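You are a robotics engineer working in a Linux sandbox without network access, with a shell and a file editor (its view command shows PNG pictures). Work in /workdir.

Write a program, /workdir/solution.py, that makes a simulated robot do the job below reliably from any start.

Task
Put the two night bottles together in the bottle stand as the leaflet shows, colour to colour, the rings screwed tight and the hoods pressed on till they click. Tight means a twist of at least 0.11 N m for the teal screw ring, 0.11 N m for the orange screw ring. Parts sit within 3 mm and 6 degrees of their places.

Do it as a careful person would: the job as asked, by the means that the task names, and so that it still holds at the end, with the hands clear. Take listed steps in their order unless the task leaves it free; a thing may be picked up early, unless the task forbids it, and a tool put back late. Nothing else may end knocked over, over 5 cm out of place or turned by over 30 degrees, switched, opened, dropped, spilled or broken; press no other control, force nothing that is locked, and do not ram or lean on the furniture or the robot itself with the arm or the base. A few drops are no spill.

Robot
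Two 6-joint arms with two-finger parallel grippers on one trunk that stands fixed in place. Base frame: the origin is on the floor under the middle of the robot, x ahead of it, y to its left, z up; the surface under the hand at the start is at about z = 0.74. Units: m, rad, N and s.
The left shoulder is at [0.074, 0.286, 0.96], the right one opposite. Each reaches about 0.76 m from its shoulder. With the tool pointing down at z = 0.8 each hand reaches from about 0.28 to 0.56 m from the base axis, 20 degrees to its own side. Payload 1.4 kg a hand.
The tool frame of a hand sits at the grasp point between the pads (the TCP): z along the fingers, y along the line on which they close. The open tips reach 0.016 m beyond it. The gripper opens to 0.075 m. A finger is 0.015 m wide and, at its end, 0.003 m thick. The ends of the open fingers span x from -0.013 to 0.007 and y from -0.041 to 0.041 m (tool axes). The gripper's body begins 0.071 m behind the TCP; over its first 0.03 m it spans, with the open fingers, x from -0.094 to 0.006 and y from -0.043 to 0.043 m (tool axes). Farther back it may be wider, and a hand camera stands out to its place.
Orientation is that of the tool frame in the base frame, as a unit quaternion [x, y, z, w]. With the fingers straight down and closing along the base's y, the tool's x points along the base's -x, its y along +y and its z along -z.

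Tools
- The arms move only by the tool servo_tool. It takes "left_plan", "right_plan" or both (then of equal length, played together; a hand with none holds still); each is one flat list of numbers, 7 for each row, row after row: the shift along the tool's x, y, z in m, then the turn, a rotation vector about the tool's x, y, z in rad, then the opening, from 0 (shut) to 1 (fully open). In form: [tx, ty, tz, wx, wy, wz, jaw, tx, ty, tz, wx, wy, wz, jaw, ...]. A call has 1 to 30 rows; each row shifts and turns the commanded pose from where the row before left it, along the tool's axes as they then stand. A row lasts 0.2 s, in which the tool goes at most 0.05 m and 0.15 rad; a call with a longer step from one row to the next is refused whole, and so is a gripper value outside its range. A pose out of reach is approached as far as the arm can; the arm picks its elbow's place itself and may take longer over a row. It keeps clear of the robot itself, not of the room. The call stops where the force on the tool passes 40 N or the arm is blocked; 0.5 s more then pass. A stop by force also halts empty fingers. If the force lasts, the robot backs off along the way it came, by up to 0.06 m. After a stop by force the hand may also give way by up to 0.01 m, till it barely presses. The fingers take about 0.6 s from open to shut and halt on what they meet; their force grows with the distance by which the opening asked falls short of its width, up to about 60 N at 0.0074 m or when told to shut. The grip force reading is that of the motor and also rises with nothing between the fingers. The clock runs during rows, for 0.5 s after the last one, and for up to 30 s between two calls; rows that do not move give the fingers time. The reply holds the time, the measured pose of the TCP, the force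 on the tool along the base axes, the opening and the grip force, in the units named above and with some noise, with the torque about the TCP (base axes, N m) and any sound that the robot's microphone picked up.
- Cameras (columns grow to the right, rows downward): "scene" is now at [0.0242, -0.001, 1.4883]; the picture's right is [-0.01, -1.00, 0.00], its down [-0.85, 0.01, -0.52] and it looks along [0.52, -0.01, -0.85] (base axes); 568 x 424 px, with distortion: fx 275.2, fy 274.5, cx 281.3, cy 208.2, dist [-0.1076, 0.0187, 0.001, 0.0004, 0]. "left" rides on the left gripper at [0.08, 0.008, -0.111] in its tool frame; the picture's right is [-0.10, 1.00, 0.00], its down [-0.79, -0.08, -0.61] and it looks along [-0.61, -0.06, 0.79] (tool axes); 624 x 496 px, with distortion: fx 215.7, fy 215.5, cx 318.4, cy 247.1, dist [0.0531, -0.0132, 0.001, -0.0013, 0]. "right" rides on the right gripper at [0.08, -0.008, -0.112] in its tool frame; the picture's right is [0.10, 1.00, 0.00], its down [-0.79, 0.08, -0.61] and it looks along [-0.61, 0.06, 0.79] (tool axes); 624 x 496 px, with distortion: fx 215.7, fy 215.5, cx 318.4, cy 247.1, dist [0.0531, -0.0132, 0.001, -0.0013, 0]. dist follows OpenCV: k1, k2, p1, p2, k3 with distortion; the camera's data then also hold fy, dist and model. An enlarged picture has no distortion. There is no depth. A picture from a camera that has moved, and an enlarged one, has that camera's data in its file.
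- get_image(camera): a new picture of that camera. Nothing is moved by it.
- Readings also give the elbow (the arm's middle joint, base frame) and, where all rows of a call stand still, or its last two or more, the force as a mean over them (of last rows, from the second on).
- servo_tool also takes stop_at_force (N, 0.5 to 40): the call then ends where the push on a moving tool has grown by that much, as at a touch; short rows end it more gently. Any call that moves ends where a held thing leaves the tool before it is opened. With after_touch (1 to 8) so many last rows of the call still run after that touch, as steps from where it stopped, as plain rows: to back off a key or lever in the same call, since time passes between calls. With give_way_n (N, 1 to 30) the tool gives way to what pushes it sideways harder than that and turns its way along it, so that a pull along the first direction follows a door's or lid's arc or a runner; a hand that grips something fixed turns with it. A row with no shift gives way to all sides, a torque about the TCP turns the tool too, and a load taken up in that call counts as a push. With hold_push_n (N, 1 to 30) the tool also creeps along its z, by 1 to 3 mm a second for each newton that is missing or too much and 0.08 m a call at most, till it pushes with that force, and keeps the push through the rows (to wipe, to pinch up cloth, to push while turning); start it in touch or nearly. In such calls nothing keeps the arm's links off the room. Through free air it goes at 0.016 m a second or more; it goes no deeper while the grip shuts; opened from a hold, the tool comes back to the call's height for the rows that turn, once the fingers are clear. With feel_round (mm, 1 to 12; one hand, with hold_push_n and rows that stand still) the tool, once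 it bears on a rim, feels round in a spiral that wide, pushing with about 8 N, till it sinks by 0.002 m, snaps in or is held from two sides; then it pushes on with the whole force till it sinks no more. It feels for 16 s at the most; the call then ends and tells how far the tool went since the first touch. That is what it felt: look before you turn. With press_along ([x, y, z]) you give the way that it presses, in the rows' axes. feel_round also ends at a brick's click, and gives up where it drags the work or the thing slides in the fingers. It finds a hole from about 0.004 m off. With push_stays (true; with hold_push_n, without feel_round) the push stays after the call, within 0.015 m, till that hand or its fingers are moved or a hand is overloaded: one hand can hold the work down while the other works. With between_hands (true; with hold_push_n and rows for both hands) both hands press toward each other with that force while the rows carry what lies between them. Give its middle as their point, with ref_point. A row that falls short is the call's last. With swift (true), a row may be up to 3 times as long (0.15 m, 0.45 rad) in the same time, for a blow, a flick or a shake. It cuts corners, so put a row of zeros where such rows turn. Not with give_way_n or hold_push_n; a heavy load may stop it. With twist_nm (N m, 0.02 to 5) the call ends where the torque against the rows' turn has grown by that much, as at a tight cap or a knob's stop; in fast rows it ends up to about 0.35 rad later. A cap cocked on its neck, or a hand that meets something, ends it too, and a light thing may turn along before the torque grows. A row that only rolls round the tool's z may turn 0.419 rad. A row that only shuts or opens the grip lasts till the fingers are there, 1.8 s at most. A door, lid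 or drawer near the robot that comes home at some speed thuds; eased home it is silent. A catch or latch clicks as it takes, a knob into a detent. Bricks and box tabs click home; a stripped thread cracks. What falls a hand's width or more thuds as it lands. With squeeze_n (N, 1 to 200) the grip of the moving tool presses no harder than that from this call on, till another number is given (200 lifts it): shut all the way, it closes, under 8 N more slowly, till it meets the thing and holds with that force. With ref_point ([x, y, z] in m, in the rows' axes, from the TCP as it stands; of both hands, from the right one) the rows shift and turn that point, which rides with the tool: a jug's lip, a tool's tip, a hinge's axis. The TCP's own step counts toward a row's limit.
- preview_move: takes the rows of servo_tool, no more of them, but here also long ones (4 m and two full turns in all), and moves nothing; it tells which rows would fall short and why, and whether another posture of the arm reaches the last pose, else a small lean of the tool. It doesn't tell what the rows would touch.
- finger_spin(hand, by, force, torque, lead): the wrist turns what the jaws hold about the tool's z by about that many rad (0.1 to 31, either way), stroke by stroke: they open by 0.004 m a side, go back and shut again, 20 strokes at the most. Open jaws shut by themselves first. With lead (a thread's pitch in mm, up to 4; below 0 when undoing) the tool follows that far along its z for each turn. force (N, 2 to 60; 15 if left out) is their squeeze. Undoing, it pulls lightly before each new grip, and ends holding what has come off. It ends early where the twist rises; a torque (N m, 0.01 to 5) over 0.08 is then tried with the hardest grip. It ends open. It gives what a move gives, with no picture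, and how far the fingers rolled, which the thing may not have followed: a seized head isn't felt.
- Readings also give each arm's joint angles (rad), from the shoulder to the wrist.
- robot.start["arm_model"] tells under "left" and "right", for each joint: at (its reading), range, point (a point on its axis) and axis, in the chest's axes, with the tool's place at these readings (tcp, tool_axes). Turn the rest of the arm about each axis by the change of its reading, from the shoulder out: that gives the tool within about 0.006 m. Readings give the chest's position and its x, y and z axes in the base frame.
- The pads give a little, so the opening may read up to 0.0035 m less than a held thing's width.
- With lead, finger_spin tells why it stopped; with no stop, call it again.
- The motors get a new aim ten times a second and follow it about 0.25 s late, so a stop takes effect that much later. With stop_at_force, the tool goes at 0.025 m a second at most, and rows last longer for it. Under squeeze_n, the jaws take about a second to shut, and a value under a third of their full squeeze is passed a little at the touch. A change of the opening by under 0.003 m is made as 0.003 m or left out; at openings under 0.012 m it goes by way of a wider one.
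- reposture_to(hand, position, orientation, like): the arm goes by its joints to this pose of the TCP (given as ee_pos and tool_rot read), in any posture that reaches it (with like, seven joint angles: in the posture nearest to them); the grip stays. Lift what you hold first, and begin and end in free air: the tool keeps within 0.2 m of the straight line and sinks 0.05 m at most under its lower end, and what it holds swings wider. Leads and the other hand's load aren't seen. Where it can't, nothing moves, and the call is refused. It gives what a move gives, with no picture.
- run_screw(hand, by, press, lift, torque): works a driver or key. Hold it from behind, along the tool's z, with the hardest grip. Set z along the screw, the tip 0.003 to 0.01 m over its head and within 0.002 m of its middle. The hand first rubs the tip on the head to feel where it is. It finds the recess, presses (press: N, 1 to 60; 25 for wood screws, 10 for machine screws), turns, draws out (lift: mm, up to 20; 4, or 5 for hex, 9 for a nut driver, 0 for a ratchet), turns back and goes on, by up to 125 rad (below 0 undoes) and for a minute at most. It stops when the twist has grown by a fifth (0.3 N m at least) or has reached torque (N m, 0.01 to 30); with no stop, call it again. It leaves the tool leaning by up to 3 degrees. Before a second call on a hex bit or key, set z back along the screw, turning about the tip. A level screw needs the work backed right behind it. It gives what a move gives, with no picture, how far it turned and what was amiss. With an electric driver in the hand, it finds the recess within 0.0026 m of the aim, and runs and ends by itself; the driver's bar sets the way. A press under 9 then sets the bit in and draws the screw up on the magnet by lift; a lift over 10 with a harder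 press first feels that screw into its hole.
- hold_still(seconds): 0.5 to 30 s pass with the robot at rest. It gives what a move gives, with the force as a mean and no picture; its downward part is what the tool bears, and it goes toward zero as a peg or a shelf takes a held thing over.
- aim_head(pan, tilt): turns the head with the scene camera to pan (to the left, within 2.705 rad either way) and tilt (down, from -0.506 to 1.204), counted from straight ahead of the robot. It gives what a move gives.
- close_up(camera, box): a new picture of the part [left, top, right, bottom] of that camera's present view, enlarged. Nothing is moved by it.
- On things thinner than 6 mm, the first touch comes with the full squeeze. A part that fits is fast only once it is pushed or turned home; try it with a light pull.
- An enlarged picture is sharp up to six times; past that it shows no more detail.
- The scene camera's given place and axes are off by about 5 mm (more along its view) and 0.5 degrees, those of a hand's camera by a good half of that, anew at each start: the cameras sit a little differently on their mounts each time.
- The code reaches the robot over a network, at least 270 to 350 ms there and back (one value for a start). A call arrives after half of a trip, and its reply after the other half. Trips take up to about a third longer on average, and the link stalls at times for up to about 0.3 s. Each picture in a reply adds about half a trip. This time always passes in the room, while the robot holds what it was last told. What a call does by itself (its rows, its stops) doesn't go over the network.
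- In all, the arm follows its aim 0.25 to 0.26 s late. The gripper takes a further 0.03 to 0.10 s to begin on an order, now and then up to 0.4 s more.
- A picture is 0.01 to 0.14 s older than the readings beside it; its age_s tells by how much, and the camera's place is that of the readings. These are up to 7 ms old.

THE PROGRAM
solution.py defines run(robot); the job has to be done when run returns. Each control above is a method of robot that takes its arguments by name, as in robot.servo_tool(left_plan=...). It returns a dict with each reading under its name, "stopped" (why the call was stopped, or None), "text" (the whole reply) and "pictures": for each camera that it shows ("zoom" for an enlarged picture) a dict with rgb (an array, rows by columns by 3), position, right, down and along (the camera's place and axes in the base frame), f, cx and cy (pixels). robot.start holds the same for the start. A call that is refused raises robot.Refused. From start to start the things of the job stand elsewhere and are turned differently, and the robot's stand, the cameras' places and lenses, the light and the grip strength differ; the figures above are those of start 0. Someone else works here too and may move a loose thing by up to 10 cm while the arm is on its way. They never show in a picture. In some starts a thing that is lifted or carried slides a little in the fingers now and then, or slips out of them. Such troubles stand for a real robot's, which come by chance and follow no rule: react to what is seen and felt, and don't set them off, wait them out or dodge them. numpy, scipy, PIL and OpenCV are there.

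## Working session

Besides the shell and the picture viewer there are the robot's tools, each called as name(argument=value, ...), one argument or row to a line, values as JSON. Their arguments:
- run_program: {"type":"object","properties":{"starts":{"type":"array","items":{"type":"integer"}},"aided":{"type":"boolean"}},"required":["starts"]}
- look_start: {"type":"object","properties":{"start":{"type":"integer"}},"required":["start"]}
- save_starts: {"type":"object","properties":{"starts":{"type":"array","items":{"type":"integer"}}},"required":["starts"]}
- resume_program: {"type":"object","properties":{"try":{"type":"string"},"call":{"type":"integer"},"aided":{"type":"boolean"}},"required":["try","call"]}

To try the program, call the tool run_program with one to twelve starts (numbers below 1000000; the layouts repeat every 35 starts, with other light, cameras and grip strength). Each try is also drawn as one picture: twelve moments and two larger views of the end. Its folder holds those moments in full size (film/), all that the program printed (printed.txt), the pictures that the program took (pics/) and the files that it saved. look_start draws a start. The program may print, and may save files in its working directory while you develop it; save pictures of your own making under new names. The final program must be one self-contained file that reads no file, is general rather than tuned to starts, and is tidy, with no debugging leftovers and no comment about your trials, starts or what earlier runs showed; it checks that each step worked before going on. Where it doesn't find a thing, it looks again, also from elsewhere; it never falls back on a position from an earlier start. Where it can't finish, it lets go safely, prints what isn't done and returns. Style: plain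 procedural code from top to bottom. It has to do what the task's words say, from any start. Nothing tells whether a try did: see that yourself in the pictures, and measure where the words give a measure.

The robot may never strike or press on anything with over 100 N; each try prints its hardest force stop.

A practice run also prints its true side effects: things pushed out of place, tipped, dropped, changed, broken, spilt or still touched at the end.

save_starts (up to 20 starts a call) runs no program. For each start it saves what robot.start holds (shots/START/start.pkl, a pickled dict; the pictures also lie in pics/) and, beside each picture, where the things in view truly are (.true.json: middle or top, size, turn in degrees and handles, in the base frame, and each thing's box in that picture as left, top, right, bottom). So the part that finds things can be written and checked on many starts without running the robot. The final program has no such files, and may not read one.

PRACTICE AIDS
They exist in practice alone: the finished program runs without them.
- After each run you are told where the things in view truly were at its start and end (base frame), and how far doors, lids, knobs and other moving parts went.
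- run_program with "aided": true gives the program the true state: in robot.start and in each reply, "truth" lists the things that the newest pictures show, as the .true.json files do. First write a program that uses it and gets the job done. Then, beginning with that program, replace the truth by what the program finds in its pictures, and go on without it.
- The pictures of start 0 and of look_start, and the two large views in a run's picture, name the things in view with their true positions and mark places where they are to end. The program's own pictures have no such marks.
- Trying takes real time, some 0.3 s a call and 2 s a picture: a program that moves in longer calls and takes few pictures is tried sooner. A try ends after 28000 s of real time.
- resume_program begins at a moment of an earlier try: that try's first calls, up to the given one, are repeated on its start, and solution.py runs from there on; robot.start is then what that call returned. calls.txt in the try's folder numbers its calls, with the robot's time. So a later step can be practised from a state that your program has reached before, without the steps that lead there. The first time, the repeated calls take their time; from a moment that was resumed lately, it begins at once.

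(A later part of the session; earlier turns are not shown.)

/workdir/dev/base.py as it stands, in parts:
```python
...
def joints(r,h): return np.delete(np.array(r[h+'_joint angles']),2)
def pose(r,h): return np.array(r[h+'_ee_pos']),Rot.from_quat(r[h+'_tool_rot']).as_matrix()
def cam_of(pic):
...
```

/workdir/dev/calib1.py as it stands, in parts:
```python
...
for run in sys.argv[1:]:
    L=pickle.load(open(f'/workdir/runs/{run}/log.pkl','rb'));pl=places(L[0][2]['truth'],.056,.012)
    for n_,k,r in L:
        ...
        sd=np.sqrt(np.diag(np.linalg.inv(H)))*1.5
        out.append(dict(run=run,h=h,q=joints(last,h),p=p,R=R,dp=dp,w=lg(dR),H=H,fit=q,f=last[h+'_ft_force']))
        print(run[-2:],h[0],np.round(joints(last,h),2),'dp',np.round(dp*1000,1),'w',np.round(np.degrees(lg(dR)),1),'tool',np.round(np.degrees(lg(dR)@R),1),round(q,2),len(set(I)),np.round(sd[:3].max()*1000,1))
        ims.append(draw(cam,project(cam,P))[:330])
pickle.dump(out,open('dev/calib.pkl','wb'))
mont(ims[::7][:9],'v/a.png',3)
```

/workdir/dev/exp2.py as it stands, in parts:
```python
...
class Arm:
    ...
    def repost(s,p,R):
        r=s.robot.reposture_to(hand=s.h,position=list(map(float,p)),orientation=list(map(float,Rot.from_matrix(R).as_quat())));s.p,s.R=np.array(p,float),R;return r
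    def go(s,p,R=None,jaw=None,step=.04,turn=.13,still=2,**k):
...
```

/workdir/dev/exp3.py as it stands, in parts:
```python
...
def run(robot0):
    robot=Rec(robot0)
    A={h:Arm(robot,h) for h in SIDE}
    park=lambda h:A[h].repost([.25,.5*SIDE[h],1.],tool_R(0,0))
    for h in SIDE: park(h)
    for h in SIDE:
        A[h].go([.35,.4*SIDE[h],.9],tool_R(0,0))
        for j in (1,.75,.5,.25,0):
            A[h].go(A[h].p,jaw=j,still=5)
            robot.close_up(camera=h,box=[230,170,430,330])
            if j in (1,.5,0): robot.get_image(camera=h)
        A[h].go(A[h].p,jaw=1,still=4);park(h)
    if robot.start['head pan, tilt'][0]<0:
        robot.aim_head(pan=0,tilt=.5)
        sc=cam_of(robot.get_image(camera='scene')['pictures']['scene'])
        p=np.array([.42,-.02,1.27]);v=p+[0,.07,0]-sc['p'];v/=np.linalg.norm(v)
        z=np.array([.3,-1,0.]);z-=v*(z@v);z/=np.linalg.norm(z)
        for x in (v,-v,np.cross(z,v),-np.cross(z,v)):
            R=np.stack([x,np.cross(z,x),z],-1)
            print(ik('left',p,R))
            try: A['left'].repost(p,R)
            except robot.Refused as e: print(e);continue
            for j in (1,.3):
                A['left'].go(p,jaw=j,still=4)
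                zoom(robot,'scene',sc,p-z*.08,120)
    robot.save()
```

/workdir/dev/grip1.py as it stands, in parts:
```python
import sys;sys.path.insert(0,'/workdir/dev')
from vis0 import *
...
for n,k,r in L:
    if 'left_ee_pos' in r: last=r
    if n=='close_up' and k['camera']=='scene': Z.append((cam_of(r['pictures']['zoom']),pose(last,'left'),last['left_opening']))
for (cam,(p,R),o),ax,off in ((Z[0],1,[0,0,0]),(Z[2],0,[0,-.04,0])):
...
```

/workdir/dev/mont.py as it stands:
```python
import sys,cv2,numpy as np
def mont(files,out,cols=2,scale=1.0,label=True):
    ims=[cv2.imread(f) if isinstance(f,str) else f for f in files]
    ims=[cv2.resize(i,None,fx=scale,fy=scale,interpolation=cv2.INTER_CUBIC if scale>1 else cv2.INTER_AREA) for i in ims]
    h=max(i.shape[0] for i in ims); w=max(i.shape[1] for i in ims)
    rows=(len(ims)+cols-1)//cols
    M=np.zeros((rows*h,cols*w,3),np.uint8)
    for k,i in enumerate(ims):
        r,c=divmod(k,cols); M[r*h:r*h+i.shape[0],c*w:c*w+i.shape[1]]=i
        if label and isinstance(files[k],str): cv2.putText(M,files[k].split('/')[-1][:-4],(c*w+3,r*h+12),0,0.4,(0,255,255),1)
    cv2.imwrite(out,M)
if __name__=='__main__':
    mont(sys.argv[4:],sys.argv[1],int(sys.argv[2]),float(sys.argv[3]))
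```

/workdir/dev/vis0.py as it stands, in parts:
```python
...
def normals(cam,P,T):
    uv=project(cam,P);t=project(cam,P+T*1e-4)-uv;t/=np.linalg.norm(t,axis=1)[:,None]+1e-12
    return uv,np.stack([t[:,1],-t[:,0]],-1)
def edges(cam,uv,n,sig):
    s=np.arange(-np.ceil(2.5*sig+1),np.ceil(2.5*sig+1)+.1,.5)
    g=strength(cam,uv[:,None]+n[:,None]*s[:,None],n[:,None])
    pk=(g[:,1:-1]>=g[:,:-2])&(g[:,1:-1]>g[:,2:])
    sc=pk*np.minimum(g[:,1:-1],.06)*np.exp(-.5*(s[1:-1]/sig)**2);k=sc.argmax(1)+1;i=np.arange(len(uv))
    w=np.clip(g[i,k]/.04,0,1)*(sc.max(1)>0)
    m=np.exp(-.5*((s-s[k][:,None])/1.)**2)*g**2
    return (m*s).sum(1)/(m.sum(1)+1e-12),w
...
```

View /workdir/v/a.png

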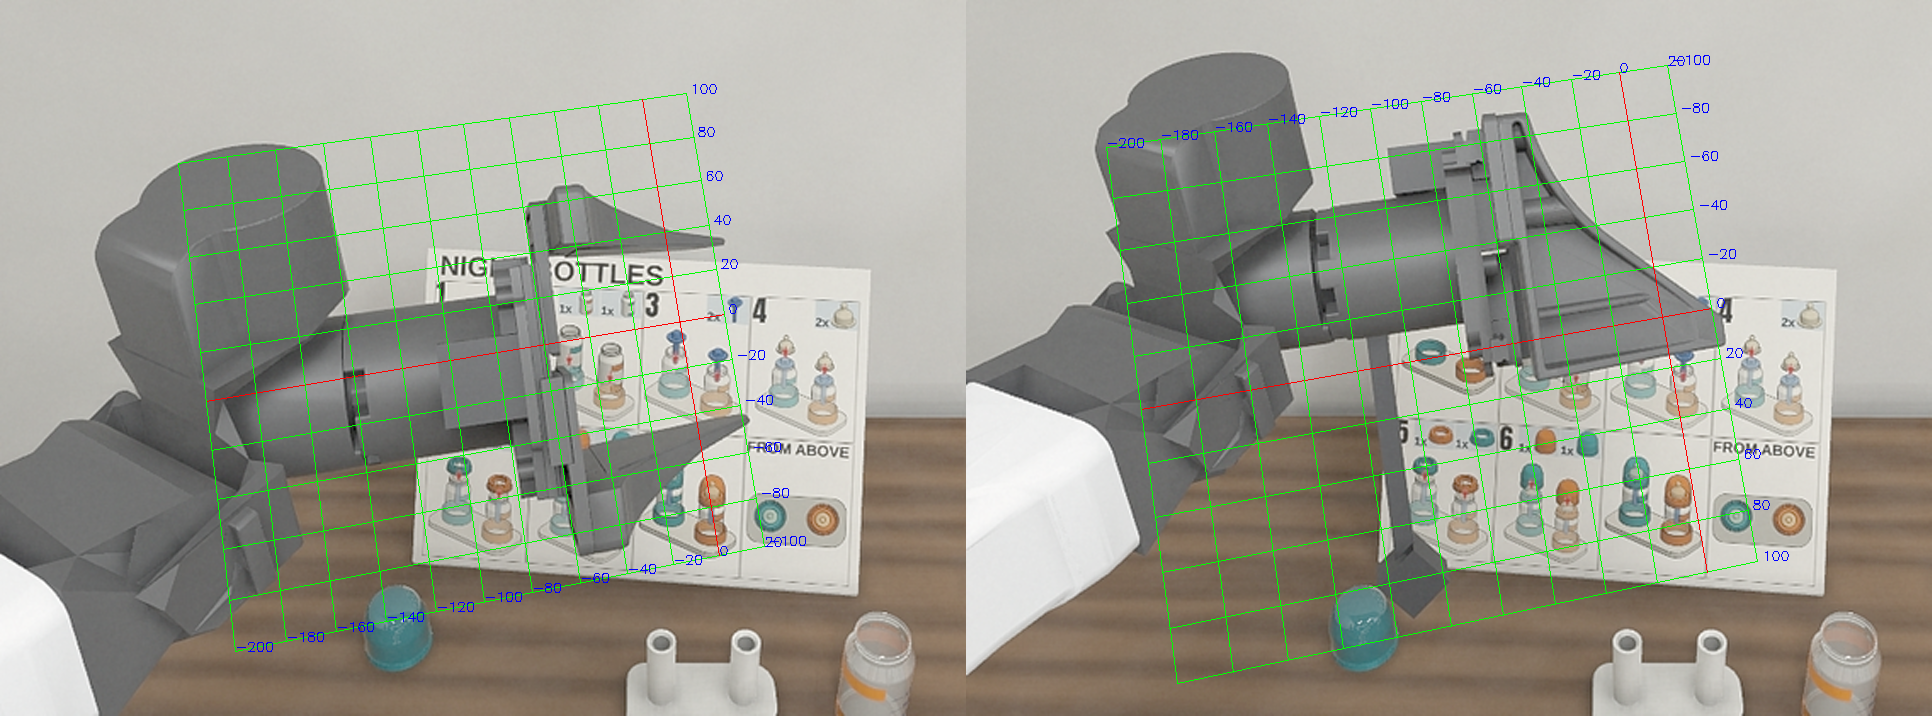

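```bash
cd /workdir; mkdir -p src; cat > src/a_geometry.py <<'EOF'
"""Assemble two baby bottles in their stand: bottles, vent tubes, teats, screw rings, hoods.

Every part is a solid of revolution, found by fitting its outline in the pictures. One Kalman
filter holds the parts' poses together with the errors of the cameras and of the arms' readings.
"""
from types import SimpleNamespace

import cv2
import numpy as np
from scipy.spatial import ConvexHull
from scipy.spatial.transform import Rotation

# ---------------------------------------------------------------- dimensions

TABLE = 0.74
UP = np.array([0.0, 0.0, 1.0])
SIDE = {"left": 1, "right": -1}
COLOURS = ("teal", "orange")

# Profiles of the parts: (radius, height) in mm, from the foot outwards and up.
PROFILES = {
    "socket": [(28, 12), (33.2, 12), (33.2, 36), (30.8, 36), (28, 33), (28, 12)],
    "bottle": [(0, 0), (25, 0), (27.5, 3), (27.5, 75), (20.5, 85), (20.5, 100), (0, 100)],
    "tube": [(0, 0), (2.7, 0), (5.6, 5.6), (5.6, 66.5), (21, 66.5), (21, 68.5), (11.2, 68.5),
             (11.2, 77), (9.7, 78.5), (0, 78.5)],
    "teat": [(0, 0), (21, 0), (21, 2.5), (15.8, 2.5), (15.4, 16), (12, 21.5), (5, 27), (4.3, 30),
             (5.5, 34), (4.5, 37), (2.5, 38), (0, 38)],
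    "ring": [(22.5, 0), (28.5, 0), (28.5, 3.7), (25.3, 3.7), (24.2, 17), (17, 17), (17, 14),
             (22.5, 14), (22.5, 0)],
    "hood": [(0, 0), (29, 0), (29, 7), (28.3, 7.5), (27.3, 30), (24.6, 40), (22, 47), (17.4, 52),
             (12, 54), (0, 54)],
}
PRINTED_LINES = {"bottle": [(27.5, 19), (27.5, 57), (27.5, 70)]}

# The arm: link lengths (m), joint ranges (rad), and the hand camera's place in the tool frame.
UPPER_ARM, FOREARM, FOREARM_BEND = 0.264, np.hypot(0.245, 0.06), np.arctan2(0.06, 0.245)
WRIST_LINK, WRIST_TO_TCP = 0.074, np.array([0.044, 0.0, 0.1663])
JOINT_LOW = np.array([-2.58, -1.536, 0.035, -1.536, 0.035, -2.059])
JOINT_HIGH = np.array([3.02, 2.059, 3.054, 1.536, 3.107, 2.059])
OPEN = 0.075

# The gripper as convex pieces, each a list of slabs (z, x from, x to, y from, y to) in mm.
# A finger's y counts outwards from its pad.
FINGER_PIECES = [[(16, -8, 7, 0, 3), (-18, -34, 7, 0, 10)],
                 [(-18, -34, 7, 0, 10), (-36, -58, 7, 0, 24)],
                 [(-36, -58, 7, 0, 24), (-45, -94, 7, 0, 33), (-66, -94, 7, 0, 33)]]
BODY_PIECES = [[(-57, -94, 6, -44, 44), (-102, -94, 6, -44, 44)],
               [(-102, -74, -14, -30, 30), (-200, -74, -14, -30, 30)],
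               [(-105, -15, 80, -12, 12), (-125, -15, 80, -12, 12)],
               [(-101, 70, 108, -23, 23), (-140, 70, 108, -23, 23)]]

S = SimpleNamespace()      # everything that the program knows during one run


# ---------------------------------------------------------------- rotations and kinematics

def unit(v):
    return v / (np.linalg.norm(v, axis=-1, keepdims=True) + 1e-12)


def rot(vector):
    return cv2.Rodrigues(np.asarray(vector, float))[0]


def rotvec(R):
    return Rotation.from_matrix(R).as_rotvec()


def turn_onto(a, b):
    """The smallest rotation that takes direction a to direction b."""
    axis = np.cross(a, b)
    return rot(unit(axis) * np.arctan2(np.linalg.norm(axis), a @ b))


def about(point, R=np.eye(3)):
    """Maps a shift and a turn about point, in the axes R, to a twist about the base origin."""
    M = np.kron(np.eye(2), R)
    M[:3, 3:] = np.cross(point, R.T).T
    return M


def tool_axes(azimuth, lean):
    """Tool orientation with level jaws, the fingers leaning from straight down towards azimuth."""
    azimuth, lean = np.broadcast_arrays(np.asarray(azimuth, float), np.asarray(lean, float))
    ca, sa, cl, sl = np.cos(azimuth), np.sin(azimuth), np.cos(lean), np.sin(lean)
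    return np.stack([np.stack([-ca * cl, -sa * cl, -sl], -1), np.stack([-sa, ca, 0 * ca], -1),
                     np.stack([ca * sl, sa * sl, -cl], -1)], -1)


def shoulder(hand):
    return np.array([0.06, 0.3 * SIDE[hand], 0.96])


def solve_arm(hand, p, R):
    """Joint angles for tool poses (any leading shape), and the length that the arm has to spare."""
    side, z = SIDE[hand], R[..., 2]
    wrist = p - R @ WRIST_TO_TCP - shoulder(hand)
    yaw = np.arctan2(wrist[..., 1], wrist[..., 0])
    out = np.stack([np.cos(yaw), np.sin(yaw), 0 * yaw], -1)
    pitch = np.arctan2((z * out).sum(-1), z[..., 2]) % (2 * np.pi)
    u = np.hypot(wrist[..., 0], wrist[..., 1]) - 0.02 - WRIST_LINK * np.sin(pitch)
    v = wrist[..., 2] - WRIST_LINK * np.cos(pitch)
    span = np.hypot(u, v)
    bend = np.arccos(np.clip((span ** 2 - UPPER_ARM ** 2 - FOREARM ** 2) / (2 * UPPER_ARM * FOREARM), -1, 1))
    lift = np.arctan2(u, v) - np.arctan2(FOREARM * np.sin(bend), UPPER_ARM + FOREARM * np.cos(bend))
    elbow = bend + FOREARM_BEND
    swing = np.pi / 2 + side * np.arcsin(np.clip((z * np.cross(UP, out)).sum(-1), -1, 1))
    zero = np.cos(pitch)[..., None] * out - np.sin(pitch)[..., None] * UP
    roll = -side * np.arctan2((R[..., 0] * np.cross(z, zero)).sum(-1), (R[..., 0] * zero).sum(-1))
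    return np.stack([-side * yaw, lift, elbow, pitch - lift - elbow, swing, roll], -1), UPPER_ARM + FOREARM - span


def arm_frames(hand, q):
    """A point on each joint's axis, the axes, and the tool pose for joint angles q."""
    side = SIDE[hand]
    out = np.array([np.cos(q[0]), -side * np.sin(q[0]), 0.0])
    across = np.cross(UP, out)
    pitch = q[1] + q[2] + q[3]
    upper, fore, link, zero = (np.sin(a) * out + np.cos(a) * UP
                               for a in (q[1], q[1] + q[2] - FOREARM_BEND, pitch, pitch + np.pi / 2))
    points = np.cumsum([shoulder(hand), 0.02 * out, UPPER_ARM * upper, FOREARM * fore,
                        WRIST_LINK * link, np.zeros(3)], axis=0)
    z = np.sin(q[4]) * link - side * np.cos(q[4]) * across
    x = np.cos(q[5]) * zero - side * np.sin(q[5]) * np.cross(z, zero)
    R = np.stack([x, np.cross(z, x), z], -1)
    axes = np.array([-side * UP, across, across, across, -side * zero, -side * z])
    return points, axes, points[5] + R @ WRIST_TO_TCP, R


def slab_corners(slabs):
    return np.array([(x, y, z) for z, x0, x1, y0, y1 in slabs for x in (x0, x1) for y in (y0, y1)]) / 1000


def gripper_faces(opening):
    """Face equations of the gripper's convex pieces in the tool frame."""
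    pieces = [slab_corners(slabs) for slabs in BODY_PIECES]
    pieces += [(slab_corners(slabs) + [0, opening / 2, 0]) * [1, side, 1]
               for slabs in FINGER_PIECES for side in (1, -1)]
    return [ConvexHull(piece).equations for piece in pieces]


EOF
cat > src/b_vision.py <<'EOF'
# ---------------------------------------------------------------- pictures

def make_view(camera, picture):
    """A picture with its camera model, as read, and its colour gradients."""
    u, _, vt = np.linalg.svd(np.stack([picture["right"], picture["down"], picture["along"]], -1))
    rgb = cv2.GaussianBlur(picture["rgb"].astype(np.float32), (0, 0), 0.8)
    red, green, blue = np.moveaxis(rgb / np.float32(0.8 * np.median(rgb[::4, ::4]) + 40), -1, 0)
    opponent = np.dstack([(red + green + blue) * 0.23, (red - green) * 1.3, (red + green) / 2 - blue])
    return SimpleNamespace(
        camera=camera, read=(np.array(picture["position"], float), u @ vt), rgb=rgb,
        f=np.array([picture["f"], picture.get("fy", picture["f"])]), c=np.array([picture["cx"], picture["cy"]]),
        dist=np.array(picture.get("dist", np.zeros(5))), size=np.array(rgb.shape[1::-1]),
        gx=cv2.Sobel(opponent, cv2.CV_32F, 1, 0, scale=0.125), gy=cv2.Sobel(opponent, cv2.CV_32F, 0, 1, scale=0.125))


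def project(view, X):
    Y = (X - view.p) @ view.R
    depth = np.maximum(Y[..., 2], 1e-3)
    x, y = Y[..., 0] / depth, Y[..., 1] / depth
    k1, k2, p1, p2, k3 = view.dist
    r2 = np.minimum(x * x + y * y, 4.0)
    k = 1 + r2 * (k1 + r2 * (k2 + r2 * k3))
    return np.stack([x * k + 2 * p1 * x * y + p2 * (r2 + 2 * x * x),
                     y * k + p1 * (r2 + 2 * y * y) + 2 * p2 * x * y], -1) * view.f + view.c


def in_picture(view, X, border=4):
    uv = project(view, X)
    return (unit(X - view.p) @ view.R[:, 2] > 0.5) & np.all((uv > border) & (uv < view.size - 1 - border), -1)


def sample(image, uv):
    """Image values at pixels uv, an array of shape (rows, columns, 2)."""
    uv = uv.astype(np.float32)
    return cv2.remap(image, uv[..., 0], uv[..., 1], cv2.INTER_LINEAR)


def edge_strength(view, uv, normal):
    gradient = sample(view.gx, uv) * normal[..., :1] + sample(view.gy, uv) * normal[..., 1:]
    return np.sqrt(np.einsum("...i,...i", gradient, gradient))


def nearest_edges(view, uv, normal, reach):
    """For each outline point: how far along its normal the likeliest edge lies, and how clear it is."""
    steps = np.arange(-np.ceil(2.5 * reach + 1), np.ceil(2.5 * reach + 1) + 0.1, 0.5)
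    g = edge_strength(view, uv[:, None] + normal[:, None] * steps[:, None], normal[:, None])
    peak = (g[:, 1:-1] >= g[:, :-2]) & (g[:, 1:-1] > g[:, 2:])
    score = peak * np.minimum(g[:, 1:-1], 0.06) * np.exp(-0.5 * (steps[1:-1] / reach) ** 2)
    best = score.argmax(1) + 1
    mass = np.exp(-0.5 * (steps - steps[best][:, None]) ** 2) * g ** 2
    clear = np.clip((g[np.arange(len(g)), best] - 0.008) / 0.025, 0, 1) * (score.max(1) > 0)
    return (mass * steps).sum(1) / (mass.sum(1) + 1e-12), clear


# ---------------------------------------------------------------- outlines of the parts

def make_shape(kind):
    corners = np.array(PROFILES[kind], float) / 1000
    sides = np.diff(corners, axis=0)
    solid = np.zeros((440, 160), np.uint8)          # the cross-section, at 0.25 mm a cell
    cv2.fillPoly(solid, [np.round(corners * 64000).astype(np.int32)], 1, shift=4)
    return SimpleNamespace(corners=corners, sides=sides, normals=unit(sides[:, ::-1] * [1, -1]),
                           solid=cv2.erode(solid, np.ones((3, 3), np.uint8)) > 0,
                           lines=np.array(PRINTED_LINES.get(kind, [])) / 1000,
                           radius=corners[:, 0].max(), height=corners[:, 1].max())


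SHAPES = {kind: make_shape(kind) for kind in PROFILES}


def hidden_by(shape, points, eye):
    """Which points the shape hides from the eye; all in the shape's frame."""
    way = unit(eye - points)
    to_middle = UP * shape.height / 2 - points
    along = (to_middle * way).sum(-1)
    bound = np.hypot(shape.radius, shape.height / 2)
    near = (np.linalg.norm(np.cross(to_middle, way), axis=-1) < bound) & (along > -bound)
    steps = np.maximum(along[near, None] - bound, 0) + np.arange(0.0012, 2 * bound, 0.0012)
    Y = (points[near, None] + way[near, None] * steps[..., None]) * 4000 + 0.5
    r, h = np.hypot(Y[..., 0], Y[..., 1]).astype(int), np.floor(Y[..., 2]).astype(int)
    hidden = np.zeros(len(points), bool)
    hidden[near] = (shape.solid[np.clip(h, 0, 439), np.minimum(r, 159)] & (h >= 0)).any(1)
    return hidden


def outline(shape, eye, step):
    """Points and tangents of the silhouette and the creases that the eye sees, in the shape's frame."""
    distance, bearing = np.hypot(eye[0], eye[1]) + 1e-9, np.arctan2(eye[1], eye[0])
    rows = []                                       # radius, height, angle, tangent (out, round, up)
    for i, ((r, h), side, normal) in enumerate(zip(shape.corners, shape.sides, shape.normals)):
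        length = np.linalg.norm(side)
        if abs(normal[0]) > 1e-3 and length > 0.0012:
            cosine = (r - normal[1] * (eye[2] - h) / normal[0]) / distance
            count = max(1, int(length / step))
            if abs(cosine) < 1:
                rows += [(r + side[0] * t, h + side[1] * t, sign * np.arccos(cosine), side[0], 0, side[1])
                         for t in (np.arange(count) + 0.5) / count for sign in (1, -1)]
        if r > 0:
            before = shape.normals[i - 1]
            angles = np.linspace(0, 2 * np.pi, max(8, int(2 * np.pi * r / step)), endpoint=False)
            a, b = (n[0] * (distance * np.cos(angles) - r) + n[1] * (eye[2] - h) > 0 for n in (before, normal))
            convex = before[0] * normal[1] > before[1] * normal[0]
            shown = ((a != b) & convex) | (a & b & (before @ normal < 0.75))
            rows += [(r, h, angle, 0, 1, 0) for angle in angles[shown]]
    rows += [(r, h, angle, 0, 1, 0) for r, h in shape.lines for angle in np.arange(-1.2, 1.2, step / r)]
    rows = np.array(rows)
    out = np.stack([np.cos(rows[:, 2] + bearing), np.sin(rows[:, 2] + bearing), np.zeros(len(rows))], -1)
    points = rows[:, :1] * out + rows[:, 1:2] * UP
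    tangents = unit(rows[:, 3:4] * out + rows[:, 4:5] * np.cross(UP, out) + rows[:, 5:] * UP)
    seen = ~hidden_by(shape, points, eye)
    return points[seen], tangents[seen]


def hidden_by_arm(hand, points, eye, own_camera):
    """Which points a hand, or its arm, hides from the eye."""
    p, R, _ = frame(hand)
    start, end = (points - p) @ R, (eye - p) @ R
    hidden = np.zeros(len(points), bool)
    faces = gripper_faces(S.reply[hand + "_opening"])
    for piece in faces[:2] + faces[4:] if own_camera else faces:
        a = start @ piece[:, :3].T + piece[:, 3] - (0.0015 if own_camera else 0.006)
        b = end @ piece[:, :3].T + piece[:, 3] - (0.0015 if own_camera else 0.006)
        t = a / (a - b + 1e-12)
        hidden |= np.where(a > b, t, 0).max(1) < np.minimum(np.where(a < b, t, 1).min(1), 1)
    if not own_camera:
        way = unit(eye - points)
        for ball in arm_balls(hand, S.arms[hand].joints):
            hidden |= (np.linalg.norm(np.cross(ball - points, way), axis=1) < 0.055) & \
                      (np.linalg.norm(ball - eye) < np.linalg.norm(points - eye, axis=1))
    return hidden


def arm_balls(hand, q):
    """Centres of balls of about 5 cm radius that cover the arm from the shoulder to the wrist."""
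    points, axes, _, _ = arm_frames(hand, q)
    return np.vstack([np.linspace(points[1], points[2], 6), np.linspace(points[2], points[3], 6)[1:],
                      (points[3] + points[4]) / 2, points[4] + 0.04 * SIDE[hand] * axes[4]])


def visible_outline(view, name, p, R):
    """The outline of a part at pose p, R, without what other things hide, and the share that is left."""
    shape = SHAPES[S.parts[name].kind]
    step = np.clip(4 * np.linalg.norm(p - view.p) / view.f[0], 0.0015, 0.004)
    points, tangents = outline(shape, (view.p - p) @ R, step)
    points, tangents = p + points @ R.T, tangents @ R.T
    seen = in_picture(view, points)
    for other, part in S.parts.items():
        if other != name and part.known and part.kind in SHAPES and seen.any():
            po, Ro, _ = frame(other)
            seen[seen] = ~hidden_by(SHAPES[part.kind], (points[seen] - po) @ Ro, (view.p - po) @ Ro)
    for hand in SIDE:
        if seen.any():
            seen[seen] = ~hidden_by_arm(hand, points[seen], view.p, hand == view.camera)
    return points[seen], tangents[seen], seen.mean()


def outline_in_picture(view, points, tangents):
    """Pixels, edge normals, and each pixel's movement per twist of the points about the base origin."""
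    uv = project(view, points)
    slope = np.stack([project(view, points + 1e-5 * axis) - uv for axis in np.eye(3)], -1) / 1e-5
    along = unit(np.einsum("nij,nj->ni", slope, tangents))
    return uv, along[:, ::-1] * [1, -1], np.concatenate([slope, np.cross(points[:, None], slope)], -1)


def best_shift(view, uv, normal, spread):
    """The shift of an outline, of covariance spread in pixels, that lays it best on the picture's edges."""
    reach = np.minimum(3.5 * np.sqrt(np.diag(spread)) + 1.5, 90)
    step = 1.5 if reach.max() < 45 else 2.2
    grid = np.stack(np.meshgrid(*(np.arange(-(r // step), r // step + 1) * step for r in reach)), -1).reshape(-1, 2)
    cost = np.einsum("ni,ij,nj->n", grid, np.linalg.inv(spread + np.eye(2)), grid)
    grid, cost = grid[cost < 13], cost[cost < 13]
    every = max(1, len(uv) // 90)
    strength = edge_strength(view, uv[None, ::every] + grid[:, None], normal[None, ::every])
    return grid[np.argmax(np.minimum(strength / 0.05, 1).mean(1) - 0.004 * cost)]


def moved(twist, points, pivot):
    """Points after a twist about the base origin, applied as a true rotation about the pivot."""
    return pivot + twist[:3] + np.cross(twist[3:], pivot) + (points - pivot) @ rot(twist[3:]).T


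def fit_outline(view, trace, pivot, spread):
    """Fits the outline trace(twist) to the picture, for a twist of prior covariance spread.

    Returns the twist, its information matrix and vector from the picture alone, and the share of
    the outline that lies on edges."""
    twist = np.zeros(6)
    points, tangents = trace(twist)
    if len(points) < 12:
        return None
    uv, normal, motion = outline_in_picture(view, points, tangents)
    middle = motion.mean(0)
    in_pixels = middle @ spread @ middle.T
    twist = spread @ middle.T @ np.linalg.solve(in_pixels + 0.25 * np.eye(2), best_shift(view, uv, normal, in_pixels))
    rest = spread - spread @ middle.T @ np.linalg.solve(in_pixels + np.eye(2), middle @ spread)
    wide = np.clip(np.sqrt(np.einsum("nij,jk,nik->n", motion, rest, motion).max()), 1.5, 6)
    prior = np.linalg.inv(spread)
    for number, reach in enumerate(np.geomspace(wide, 1.0, 6)):
        if number in (0, 3):
            base = twist
            traced, tangents = trace(base)
            if len(traced) < 12:
                return None
        points = moved(twist - base, traced, pivot)
        uv, normal, motion = outline_in_picture(view, points, tangents)
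        J = np.einsum("ni,nij->nj", normal, motion)
        offset, clear = nearest_edges(view, uv, normal, reach)
        target = offset + J @ twist
        for _ in range(4):
            weight = clear / (1 + ((target - J @ twist) / (0.7 * reach)) ** 2) ** 2 / max(1.0, reach / 1.5) ** 2
            H, b = J.T @ (J * weight[:, None]), J.T @ (weight * target)
            twist = np.linalg.solve(H + prior, b)
    return SimpleNamespace(twist=twist, H=H, b=b, count=len(points), uv=uv,
                           quality=np.mean(clear * (np.abs(target - J @ twist) < 1.0)))


EOF
cat > src/c_filter.py <<'EOF'
# ---------------------------------------------------------------- the filter

# Standard deviations of the errors (m, rad).
SCENE_ERROR = [0.004, 0.004, 0.006] + [0.007] * 3
MOUNT_ERROR = [0.002, 0.002, 0.003] + [0.004] * 3
ARM_ERROR = [0.012, 0.012, 0.012, 0.012, 0.012, 0.05] + [0.01] * 3 + [0.003] * 3 + [0.02] * 3 + [0.003] * 3
POSTURE_ERROR = np.array([0.003] * 3 + [0.015] * 3)


def add_state(name, deviations, mean=0.0):
    """Gives the filter a block of unknowns, or starts an existing block anew."""
    if name not in S.block:
        S.block[name] = slice(len(S.x), len(S.x) + len(deviations))
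        S.x, S.P = np.pad(S.x, (0, len(deviations))), np.pad(S.P, (0, len(deviations)))
    block = S.block[name]
    S.x[block], S.P[block], S.P[:, block] = mean, 0, 0
    S.P[block, block] = np.diag(np.square(deviations))


def loosen(name, deviations):
    S.P[S.block[name], S.block[name]] += np.diag(np.square(deviations))


def put_part(name, parent, position, deviations, R=np.eye(3)):
    """Sets where a part's foot is believed to be, in the frame of its parent (None: the base)."""
    part = S.parts[name]
    part.parent, part.R, part.known = parent, R, True
    add_state(name, deviations, np.r_[position, 0, 0])


def arm_error_basis(hand, p, R):
    """Shift and turn of the tool per unknown of the arm: joint offsets, sag, tool offset, base offset."""
    points, axes, _, _ = arm_frames(hand, solve_arm(hand, p, R)[0])
    joints = np.hstack([np.cross(axes, p - points), axes]).T
    masses = [(points[2] + points[3]) / 2, points[4]]
    sag = [np.cross(masses[0] - points[1], -UP) @ axes[1] + np.cross(masses[1] - points[1], -UP) @ axes[1],
           np.cross(masses[0] - points[2], -UP) @ axes[2] + np.cross(masses[1] - points[2], -UP) @ axes[2],
           np.cross((points[4] + p) / 2 - points[3], -UP) @ axes[3] * 4]
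    return np.hstack([joints, joints[:, 1:4] * sag, np.kron(np.eye(2), R), np.eye(6)[:, :3]])


def note_pose(hand, p, R):
    """Takes in a hand's pose as read. What was learnt about its last posture fades as it moves."""
    arm = S.arms[hand]
    joints = solve_arm(hand, p, R)[0]
    change = np.linalg.norm(p - arm.noted[0]) + 0.1 * np.linalg.norm(rotvec(R @ arm.noted[1].T))
    if change > 0.002:
        keep = np.exp(-change / 0.15)
        block = S.block[hand + " posture"]
        S.x[block] *= keep
        S.P[block] *= keep
        S.P[:, block] *= keep
        loosen(hand + " posture", POSTURE_ERROR * np.sqrt(1 - keep ** 2))
        arm.noted = p, R
    arm.read, arm.joints, arm.basis = (p, R), joints, arm_error_basis(hand, p, R)


def note_reply(reply):
    if "left_ee_pos" in reply:
        S.reply = reply
        for hand in SIDE:
            note_pose(hand, *read_pose(reply, hand))
    return reply


def read_pose(reply, hand):
    return np.array(reply[hand + "_ee_pos"], float), Rotation.from_quat(reply[hand + "_tool_rot"]).as_matrix()


def frame(name):
    """Best estimate of the pose of a hand or part, and its twist per change of the filter's state."""
    G = np.zeros((6, len(S.x)))
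    if name is None:
        return np.zeros(3), np.eye(3), G
    if name in SIDE:
        arm = S.arms[name]
        error = arm.basis @ S.x[S.block[name]] + S.x[S.block[name + " posture"]]
        p, R = arm.read[0] + error[:3], rot(error[3:]) @ arm.read[1]
        G[:, S.block[name + " posture"]] = about(p)
        G[:, S.block[name]] = about(p) @ arm.basis
        return p, R, G
    part, x = S.parts[name], S.x[S.block[name]]
    p, R, G = frame(part.parent)
    p, own = p + R @ x[:3], R @ part.R
    G[:, S.block[name]] = np.hstack([about(p, R)[:, :3], about(p, own)[:, 3:5]])
    return p, own @ rot([x[3], x[4], 0]), G


def aim(view):
    """Brings the view's camera pose up to date with the filter."""
    if view.camera in SIDE:
        p, R, view.G = frame(view.camera)
        p, R = p + R @ S.arms[view.camera].mount[0], R @ S.arms[view.camera].mount[1]
    else:
        (p, R), view.G = view.read, np.zeros((6, len(S.x)))
    block = S.block[view.camera + " camera"]
    view.p, view.R = p + R @ S.x[block][:3], R @ rot(S.x[block][3:])
    view.G[:, block] = about(view.p, R)
    return view


def take_in(camera, picture):
    view = make_view(camera, picture)
    if camera in SIDE:
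        offset, turn = S.arms[camera].mount
        R = view.read[1] @ turn.T
        note_pose(camera, view.read[0] - R @ offset, R)
    return aim(view)


def update(G, fit, slack):
    """Takes in a fit of the twist G @ state, which also holds an error of covariance slack."""
    gain = S.P @ G.T @ np.linalg.inv(np.eye(6) + fit.H @ (G @ S.P @ G.T + slack))
    S.x = S.x + gain @ fit.b
    S.P = S.P - gain @ fit.H @ G @ S.P
    S.P = (S.P + S.P.T) / 2


def fit_part(view, name):
    """Fits a part's outline near where the filter expects it; None if too little of it is in view."""
    aim(view)
    p, R, G = frame(name)
    G = G - view.G
    shape = SHAPES[S.parts[name].kind]
    middle = p + R[:, 2] * shape.height / 2
    if not in_picture(view, middle, -0.05 * view.f[0] / np.linalg.norm(middle - view.p)):
        return None
    distance = np.linalg.norm(middle - view.p)
    pixel = distance / view.f[0]
    rough = 2.0 if S.parts[name].kind in ("bottle", "hood") else 1.0
    M = about(middle, turn_onto(UP, unit(middle - view.p)))
    size_error = 0.003 + 0.25 * pixel / shape.radius
    slack = M @ np.diag(np.square([0.0001 + 0.2 * pixel] * 2 + [distance * size_error] + [0.005 + size_error] * 3)) \
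        @ M.T * rough
    shares = []

    def trace(twist):
        points, tangents, share = visible_outline(view, name, moved(twist, p, middle), rot(twist[3:]) @ R)
        shares.append(share)
        return points, tangents

    spread = G @ S.P @ G.T + slack
    fit = fit_outline(view, trace, middle, spread)
    if fit is None or shares[-1] < 0.15:
        return None
    fit.G, fit.slack, fit.share = G, slack, shares[-1]
    fit.surprise = fit.twist @ np.linalg.solve(spread, fit.twist)
    fit.good = fit.quality > (0.35 if rough > 1 else 0.45) and fit.surprise < 30
    return fit


def observe(view, names):
    """Fits these parts in the view, and takes in the fits that are good. Returns all fits by name."""
    fits = {}
    for name in names:
        fit = fit_part(view, name) if S.parts[name].known else None
        if fit is not None:
            fits[name] = fit
            if fit.good:
                update(fit.G, fit, fit.slack)
    return fits


def start_filter(reply):
    S.x, S.P, S.block, S.arms, S.parts = np.zeros(0), np.zeros((0, 0)), {}, {}, {}
    add_state("scene camera", SCENE_ERROR)
    for hand in SIDE:
        p, R = read_pose(reply, hand)
        position, axes = make_view(hand, reply["pictures"][hand]).read
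        S.arms[hand] = SimpleNamespace(noted=(p, R), command=(p, R), jaw=1.0, holds=None,
                                       mount=((position - p) @ R, R.T @ axes))
        add_state(hand, ARM_ERROR)
        add_state(hand + " posture", POSTURE_ERROR)
        add_state(hand + " camera", MOUNT_ERROR)
    for colour in COLOURS:
        for kind in PROFILES:
            S.parts[f"{colour} {kind}"] = SimpleNamespace(kind=kind, colour=colour, known=False, parent=None)
            add_state(f"{colour} {kind}", [0.0] * 5)
    note_reply(reply)


EOF
cat > dev/load.py <<'EOF'
import glob,pickle,json,sys,time,os
exec(compile(''.join(open(f).read() for f in sorted(glob.glob('/workdir/src/*.py'))),'/tmp/sol_all.py','exec'))
open('/tmp/sol_all.py','w').write(''.join(open(f).read() for f in sorted(glob.glob('/workdir/src/*.py'))))
np.set_printoptions(precision=4,suppress=True,linewidth=170)
cv2.setNumThreads(1)
def truth_parts(T,sx=.056,sy=.012):
    out={};cnt={}
    for t in T:
        k=t['name'].split()[-1];c=np.array([*t['centre'][:2],.74])
        if k=='stand':
            a=np.radians(t['yaw']);u=np.array([np.cos(a),np.sin(a),0]);w=np.array([-u[1],u[0],0])
            out['orange socket']=c+u*sx+w*sy;out['teal socket']=c-u*sx+w*sy
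        elif k in PROFILES and not t['tilt']:
            col=t['name'].split()[0]
            if col not in COLOURS: col=COLOURS[cnt.get(k,0)];cnt[k]=cnt.get(k,0)+1
            out[f'{col} {k}']=c
    return out
def draw(view,fits,sc=1,gam=1):
    im=cv2.resize((255*(view.rgb[...,::-1]/255)**gam).astype(np.uint8),None,fx=sc,fy=sc,interpolation=cv2.INTER_CUBIC)
    for n,f in fits.items():
        col=(0,255,0) if getattr(f,'good',True) else (0,0,255)
        for u in (f.uv+.5)*sc-.5:
            if np.all(abs(u)<5000): cv2.circle(im,(int(u[0]*16),int(u[1]*16)),9,col,-1,cv2.LINE_AA,4)
        u=f.uv.max(0)*sc;cv2.putText(im,'%.2f %d'%(f.quality,getattr(f,'surprise',0)),(int(np.clip(u[0]-30,0,im.shape[1]-70)),int(np.clip(u[1]+10,12,im.shape[0]-3))),0,.42,(0,255,255),1)
    return im
EOF
cat > dev/calib2.py <<'EOF'
import sys;sys.path.insert(0,'/workdir/dev')
from load import *
from mont import mont
out=[];ims=[];Q={}
for run in sys.argv[1:]:
    L=pickle.load(open(f'/workdir/runs/{run}/log.pkl','rb'));start_filter(L[0][2])
    for h in SIDE: add_state(h+' camera',[1e-5]*6)
    TP=truth_parts(L[0][2]['truth'])
    for n,c in TP.items(): put_part(n,None,c,[.002 if 'socket' in n else .0004]*2+[.0002,.002,.002])
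    order=sorted(TP,key=lambda n:['socket','ring','tube','teat','bottle','hood'].index(n.split()[1]))
    t0=time.time()
    for i,(n_,k,r) in enumerate(L):
        note_reply(r)
        if n_ not in('get_image','close_up'): continue
        v=take_in(k['camera'],list(r['pictures'].values())[0]);fits=observe(v,order)
        for n,f in fits.items(): Q.setdefault((n.split()[1],n_,k['camera']=='scene'),[]).append((f.quality,f.surprise))
        if k['camera']!='scene':
            h=k['camera'];p,R,G=frame(h);pr,Rr=S.arms[h].read;M=np.linalg.inv(about(p))@G;C=M@S.P@M.T
            e=np.r_[p-pr,rotvec(R@Rr.T)]
            if n_=='close_up': out.pop()
            out.append(dict(run=run,h=h,p=pr,R=Rr,e=e,C=C,q=S.arms[h].joints,f=S.reply[h+'_ft_force']))
            if n_=='get_image': print(run[-2:],h[0],np.round(e[:3]*1000,1),np.round(np.degrees(e[3:]@R),1),sum(f.good for f in fits.values()),len(fits),np.round(np.sqrt(np.diag(C))[:3].max()*1000,1),np.round(np.degrees(np.sqrt(np.diag(C))[3:].max()),2));ims.append(draw(v,fits)[:330])
    print(time.time()-t0,'scene',S.x[S.block['scene camera']])
    for n,c in TP.items(): print(n,np.round((frame(n)[0]-c)*1000,1),end='; ')
for k,v in sorted(Q.items()): print(k,len(v),np.round(np.percentile(np.array(v),[10,50,90],axis=0).T.ravel(),2))
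pickle.dump(out,open('dev/calib.pkl','wb'))
mont(ims[::7][:12],'v/a.png',3)
EOF
export OMP_NUM_THREADS=1; python3 dev/calib2.py 006_start0 006_start33
```

```text
t0 l [ 1.   3.  -7.8] [-0.6  2.3  4.7] 10 10 0.7 0.18
t0 l [-0.5 -2.1 -6. ] [-0.4  1.9  4.5] 8 8 1.1 0.27
t0 l [ 1.7 -0.5 -6.7] [-0.3  2.1  4.3] 10 10 0.8 0.18
t0 l [  0.8  -5.2 -10.1] [0.2 1.7 4. ] 1 1 2.6 0.98
t0 l [-0.9 -1.6 -4.5] [-0.8  0.5  4.5] 3 3 1.6 0.65
t0 l [ 1.2 -1.5 -1.6] [-0.8  1.7  4.1] 10 10 0.8 0.2
t0 l [ 0.4  0.2 -3.4] [0.2 2.3 4.1] 6 6 1.6 0.28
t0 l [-0.3  0.7 -5.4] [-0.5  2.4  4.3] 8 8 0.6 0.2
t0 l [-0.5  2.4 -5.8] [0.5 2.4 4.2] 6 6 1.3 0.4
t0 l [ 0.7 -0.5 -3.7] [-1.4  0.6  4.4] 3 3 1.9 0.64
t0 l [-1.   3.4 -4.2] [1.5 2.  3.8] 6 6 1.0 0.33
t0 l [-1.4 -0.3 -4.7] [-1.1  0.4  4.8] 2 2 1.9 0.7
t0 l [-0.4  1.2 -5. ] [1.5 2.1 3.8] 8 8 0.9 0.24
t0 l [-3.1 -1.9 -4.3] [-0.3 -0.1  4.8] 2 2 2.1 0.67
t0 l [ 3.8  5.2 -5.9] [-2.   0.7  5.6] 12 12 0.5 0.15
t0 l [ 2.   2.6 -6.4] [-1.3  1.8  4.9] 10 10 0.5 0.16
t0 l [-1.5 -3.7 -3.1] [0.9 1.9 3.8] 7 7 1.0 0.25
t0 l [-1.6 -6.8 -3.7] [-0.2  1.5  4.5] 4 4 1.5 0.45
t0 l [-1.7 -4.  -3.3] [-0.7  1.3  4.9] 2 2 1.7 0.54
t0 l [ 1.6 -0.2 -2.4] [-1.8  0.8  4.2] 3 3 1.4 0.53
t0 r [-1.6 -3.5 -0.9] [-0.4 -0.6 -1.9] 6 6 0.7 0.19
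t0 r [-4.2 -4.   1.1] [-0.5 -1.1 -1.7] 7 7 0.7 0.19
t0 r [-4.1 -1.1  1.8] [-0.9 -1.  -1.4] 8 8 0.7 0.19
t0 r [-5.1 -4.7  2.5] [-1.1 -1.3 -1.6] 5 5 0.8 0.28
t0 r [-3.8 -3.4  1.9] [-0.6 -0.9 -1.5] 11 11 0.5 0.14
t0 r [-4.1 -1.9  2.9] [-0.9 -0.7 -1.4] 4 4 1.3 0.39
t0 r [-3.5 -1.3  3. ] [-1.  -0.7 -1.6] 4 4 1.3 0.35
t0 r [-5.3 -4.3  0.5] [-0.9 -1.9 -2.1] 3 3 1.6 0.43
t0 r [-1.3 -1.4  1.9] [-0.5 -0.9 -1.5] 10 10 0.6 0.2
t0 r [-4.5 -2.2  0.8] [-0.9 -0.6 -1.7] 6 6 0.7 0.28
t0 r [-3.9 -1.7 -1. ] [-0.6 -0.1 -1.8] 10 10 0.6 0.16
t0 r [ 1.2 -2.   2.5] [-0.4 -1.7 -1.3] 10 10 0.9 0.25
t0 r [-4.6  1.   0.3] [-1.   0.1 -1.6] 8 8 0.9 0.23
t0 r [-0.4 -2.9  3.3] [ 0.  -1.5 -1.7] 10 10 0.5 0.16
t0 r [-3.2  2.2  2.4] [-1.4 -0.3 -1.6] 8 8 1.0 0.26
t0 r [ 2.  -0.7  1.9] [ 0.6 -1.6 -1.2] 5 5 1.2 0.32
t0 r [-2.1  0.6  3. ] [-1.1 -0.5 -1.7] 10 10 0.6 0.2
t0 r [-4.4  0.1  1.2] [-1.  -0.6 -1.6] 11 11 0.5 0.16
t0 r [-3.6 -0.2  0.5] [-0.7 -0.3 -1.5] 10 10 0.8 0.22
t0 r [ 1.1 -0.6  3.1] [-0.  -1.5 -1.3] 7 7 1.1 0.26
t0 r [-4.8 -2.4  1.4] [-1.3 -0.4 -1.4] 8 8 0.6 0.22
t0 r [-2.7 -2.1  0.8] [-0.4 -0.8 -1.7] 11 11 0.6 0.15
t0 r [-2.7 -2.2  0. ] [-0.6 -0.4 -1.7] 8 8 0.6 0.18
t0 r [-2.2 -2.8  3.1] [-0.6 -1.1 -1.5] 11 11 0.6 0.15
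10.256187915802002 scene [-0.0053 -0.0008  0.0121 -0.001  -0.0007 -0.0017]
orange socket [-5.4  1.5 -0. ]; teal socket [-5.8  1.1  0.1]; teal bottle [0.5 0.7 0.5]; teal tube [-0.   0.5 -0.2]; teal teat [ 0.3 -0.2  0.2]; orange bottle [-0.  -0.   0.2]; orange tube [-0.3  0.  -0.2]; orange teat [-0.1 -0.   0. ]; teal ring [ 0.4 -1.   0. ]; teal hood [-0.7 -0.4 -0.6]; orange ring [0.4 0.2 0.1]; orange hood [-0.1  0.1 -0.2]; 33 l [ 1.2  3.9 -6.2] [-0.3  0.8 -3.3] 10 10 0.6 0.18
33 l [ 0.1  3.6 -6.1] [-0.3  0.5 -3.5] 4 4 1.3 0.47
33 l [ 2.2  2.8 -4.8] [-0.2  0.8 -3.4] 12 12 0.6 0.14
33 l [ 1.1  1.8 -5.6] [ 0.2  0.6 -3.6] 2 2 2.0 0.63
33 l [ 2.5  2.  -4.8] [-0.   1.  -3.6] 4 4 1.4 0.38
33 l [ 2.   2.4 -4.7] [-0.1  1.  -3.5] 6 7 0.9 0.3
33 l [ 2.8  2.8 -3.5] [-0.9  0.4 -3.9] 3 3 1.7 0.49
33 l [ 1.9  3.5 -4.6] [-0.3  0.7 -3.9] 7 7 0.9 0.27
33 l [ 2.2  3.4 -3. ] [ 0.1  1.  -3.6] 8 8 1.1 0.24
33 l [ 1.8  4.3 -5. ] [-0.4  1.  -3.6] 9 9 0.6 0.18
33 l [ 0.7  4.2 -7.2] [-0.4  0.8 -3.8] 7 7 1.1 0.33
33 l [ 2.6  3.6 -4.5] [-0.8  0.4 -3.6] 6 6 1.2 0.41
33 l [ 1.1  5.  -4.8] [ 0.4  0.8 -3.9] 6 6 1.1 0.25
33 l [ 2.2  4.4 -5.4] [-0.5  1.  -2.9] 4 4 1.1 0.39
33 l [ 0.3  4.1 -6.6] [ 0.2  0.7 -4. ] 10 10 0.9 0.25
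33 l [ 2.8  3.5 -4.6] [-0.5  0.8 -3.1] 4 4 1.0 0.38
33 l [ 3.   6.5 -6.1] [-0.8  0.3 -3. ] 11 11 0.6 0.18
33 l [ 3.   6.2 -5.6] [-0.7  0.6 -3.5] 9 9 0.6 0.24
33 l [ 1.   2.3 -3.8] [ 0.2  0.7 -4.1] 11 11 0.6 0.17
33 l [ 2.   1.  -3.9] [ 0.2  1.  -3.5] 5 5 1.0 0.31
33 l [ 2.8  3.4 -5.3] [-0.2  1.  -3.3] 3 3 1.6 0.45
33 l [ 1.7  4.9 -4.4] [-0.7  0.4 -3.8] 6 6 1.0 0.27
33 r [ 1.3 -4.7 -8.4] [-0.6  2.1 -5.5] 7 7 0.8 0.2
33 r [-2.  -1.5 -6.2] [-0.8  1.9 -5.4] 8 8 0.7 0.2
33 r [-1.5  1.4 -6. ] [-1.3  2.  -5.6] 3 3 1.7 0.58
33 r [-1.6 -0.2 -5.3] [-1.   1.9 -5.4] 9 9 0.9 0.28
33 r [-2.2  1.7 -5.5] [-1.1  1.5 -5.3] 5 5 1.1 0.39
33 r [-1.3 -0.5 -4.5] [-1.   1.7 -5.6] 11 11 0.8 0.2
33 r [-0.7 -1.5 -1.9] [-1.1  1.6 -5.3] 9 9 0.8 0.28
33 r [-1.8 -4.  -6.5] [-0.2  2.3 -5.6] 5 6 0.9 0.31
33 r [ 0.  -5.5 -5.4] [ 0.2  2.3 -5.9] 8 8 0.9 0.2
33 r [ 1.9 -1.5 -1.7] [-2.   0.7 -5. ] 6 6 1.2 0.36
33 r [-2.4 -2.3 -1.7] [ 0.9  2.  -5.6] 11 11 0.6 0.19
33 r [ 0.8 -1.2 -3.1] [-1.6  0.8 -4.9] 8 8 0.7 0.2
33 r [-2.6  4.1 -1.1] [-0.2  2.1 -5.5] 6 6 1.2 0.37
33 r [ 4.6 -0.3 -0.4] [-1.9  0.4 -4.8] 5 5 1.2 0.4
33 r [-3.5  0.8 -1.1] [-0.2  1.8 -5.4] 8 8 0.7 0.22
33 r [-2.5 -1.1 -4.3] [-0.4  2.1 -5.5] 10 10 0.6 0.18
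33 r [-0.6 -4.3 -2.2] [ 0.2  2.1 -5.5] 10 10 0.7 0.21
33 r [3.7 0.8 0.4] [-2.1  1.1 -5. ] 5 5 1.2 0.4
33 r [-3.2 -1.2 -5.8] [-0.3  2.  -5.6] 6 6 1.0 0.38
33 r [ 1.5 -5.9 -4.6] [-0.6  1.9 -5.3] 9 9 0.7 0.2
33 r [ 1.3 -6.6 -5.8] [-0.3  2.1 -5.4] 7 7 1.0 0.21
33 r [-1.  -0.9 -3.9] [-1.2  1.6 -5.1] 11 11 0.7 0.19
10.117116212844849 scene [ 0.0012 -0.0045  0.008  -0.002  -0.0072  0.0016]
orange socket [-0.5 -6.3  0.3]; teal socket [ 0.1 -6.3  0.2]; teal bottle [-0.   0.2  0.1]; teal tube [ 0.  -0.5 -0.2]; teal teat [-0.1 -0.1 -0.1]; orange bottle [0.5 0.1 0.2]; orange tube [-0.3  0.2 -0.2]; orange teat [-0.2  0.2  0.1]; teal ring [-0.2 -0.4 -0.1]; teal hood [-0.1 -0.2 -0.1]; orange ring [0.1 0.1 0. ]; orange hood [ 0.1  0.7 -0.2]; ('bottle', 'close_up', False) 5 [0.53 0.65 0.86 1.09 2.06 4.22]
('bottle', 'close_up', True) 16 [0.7  0.8  0.9  0.24 0.63 5.15]
('bottle', 'get_image', False) 133 [0.69 0.8  0.9  0.2  0.62 1.43]
('bottle', 'get_image', True) 4 [0.84 0.89 0.92 0.91 1.72 3.47]
('hood', 'close_up', False) 7 [0.46 0.64 0.7  1.48 2.36 4.36]
('hood', 'close_up', True) 15 [0.68 0.73 0.76 0.47 0.58 1.52]
('hood', 'get_image', False) 109 [0.55 0.65 0.77 0.34 1.15 8.15]
('hood', 'get_image', True) 4 [0.51 0.67 0.79 0.89 1.45 4.42]
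('ring', 'close_up', False) 7 [0.73 0.81 0.87 1.95 2.6  4.73]
('ring', 'close_up', True) 11 [ 0.34  0.82  0.84  0.68  1.15 24.74]
('ring', 'get_image', False) 85 [0.57 0.69 0.79 0.22 0.49 1.61]
('ring', 'get_image', True) 4 [0.54 0.68 0.72 1.04 2.97 5.02]
('socket', 'close_up', False) 9 [0.83 0.86 0.91 4.89 7.7  9.8 ]
('socket', 'close_up', True) 11 [ 0.82  0.84  0.94  1.12  2.85 19.18]
('socket', 'get_image', False) 106 [0.71 0.75 0.84 0.3  0.65 1.72]
('socket', 'get_image', True) 4 [0.71 0.71 0.73 1.26 2.18 2.58]
('teat', 'close_up', False) 7 [0.69 0.73 0.84 1.01 2.45 5.23]
('teat', 'close_up', True) 14 [ 0.31  0.76  0.87  0.43  2.65 12.96]
('teat', 'get_image', False) 112 [0.78 0.86 0.95 0.08 0.33 0.81]
('teat', 'get_image', True) 4 [0.56 0.78 0.81 0.34 0.53 1.01]
('tube', 'close_up', False) 3 [0.59 0.62 0.64 1.23 2.26 4.19]
('tube', 'close_up', True) 13 [ 0.36  0.62  0.77  0.35  1.43 15.7 ]
('tube', 'get_image', False) 83 [0.68 0.79 0.88 0.17 0.42 0.99]
('tube', 'get_image', True) 4 [0.47 0.74 0.76 0.12 1.44 9.14]
```

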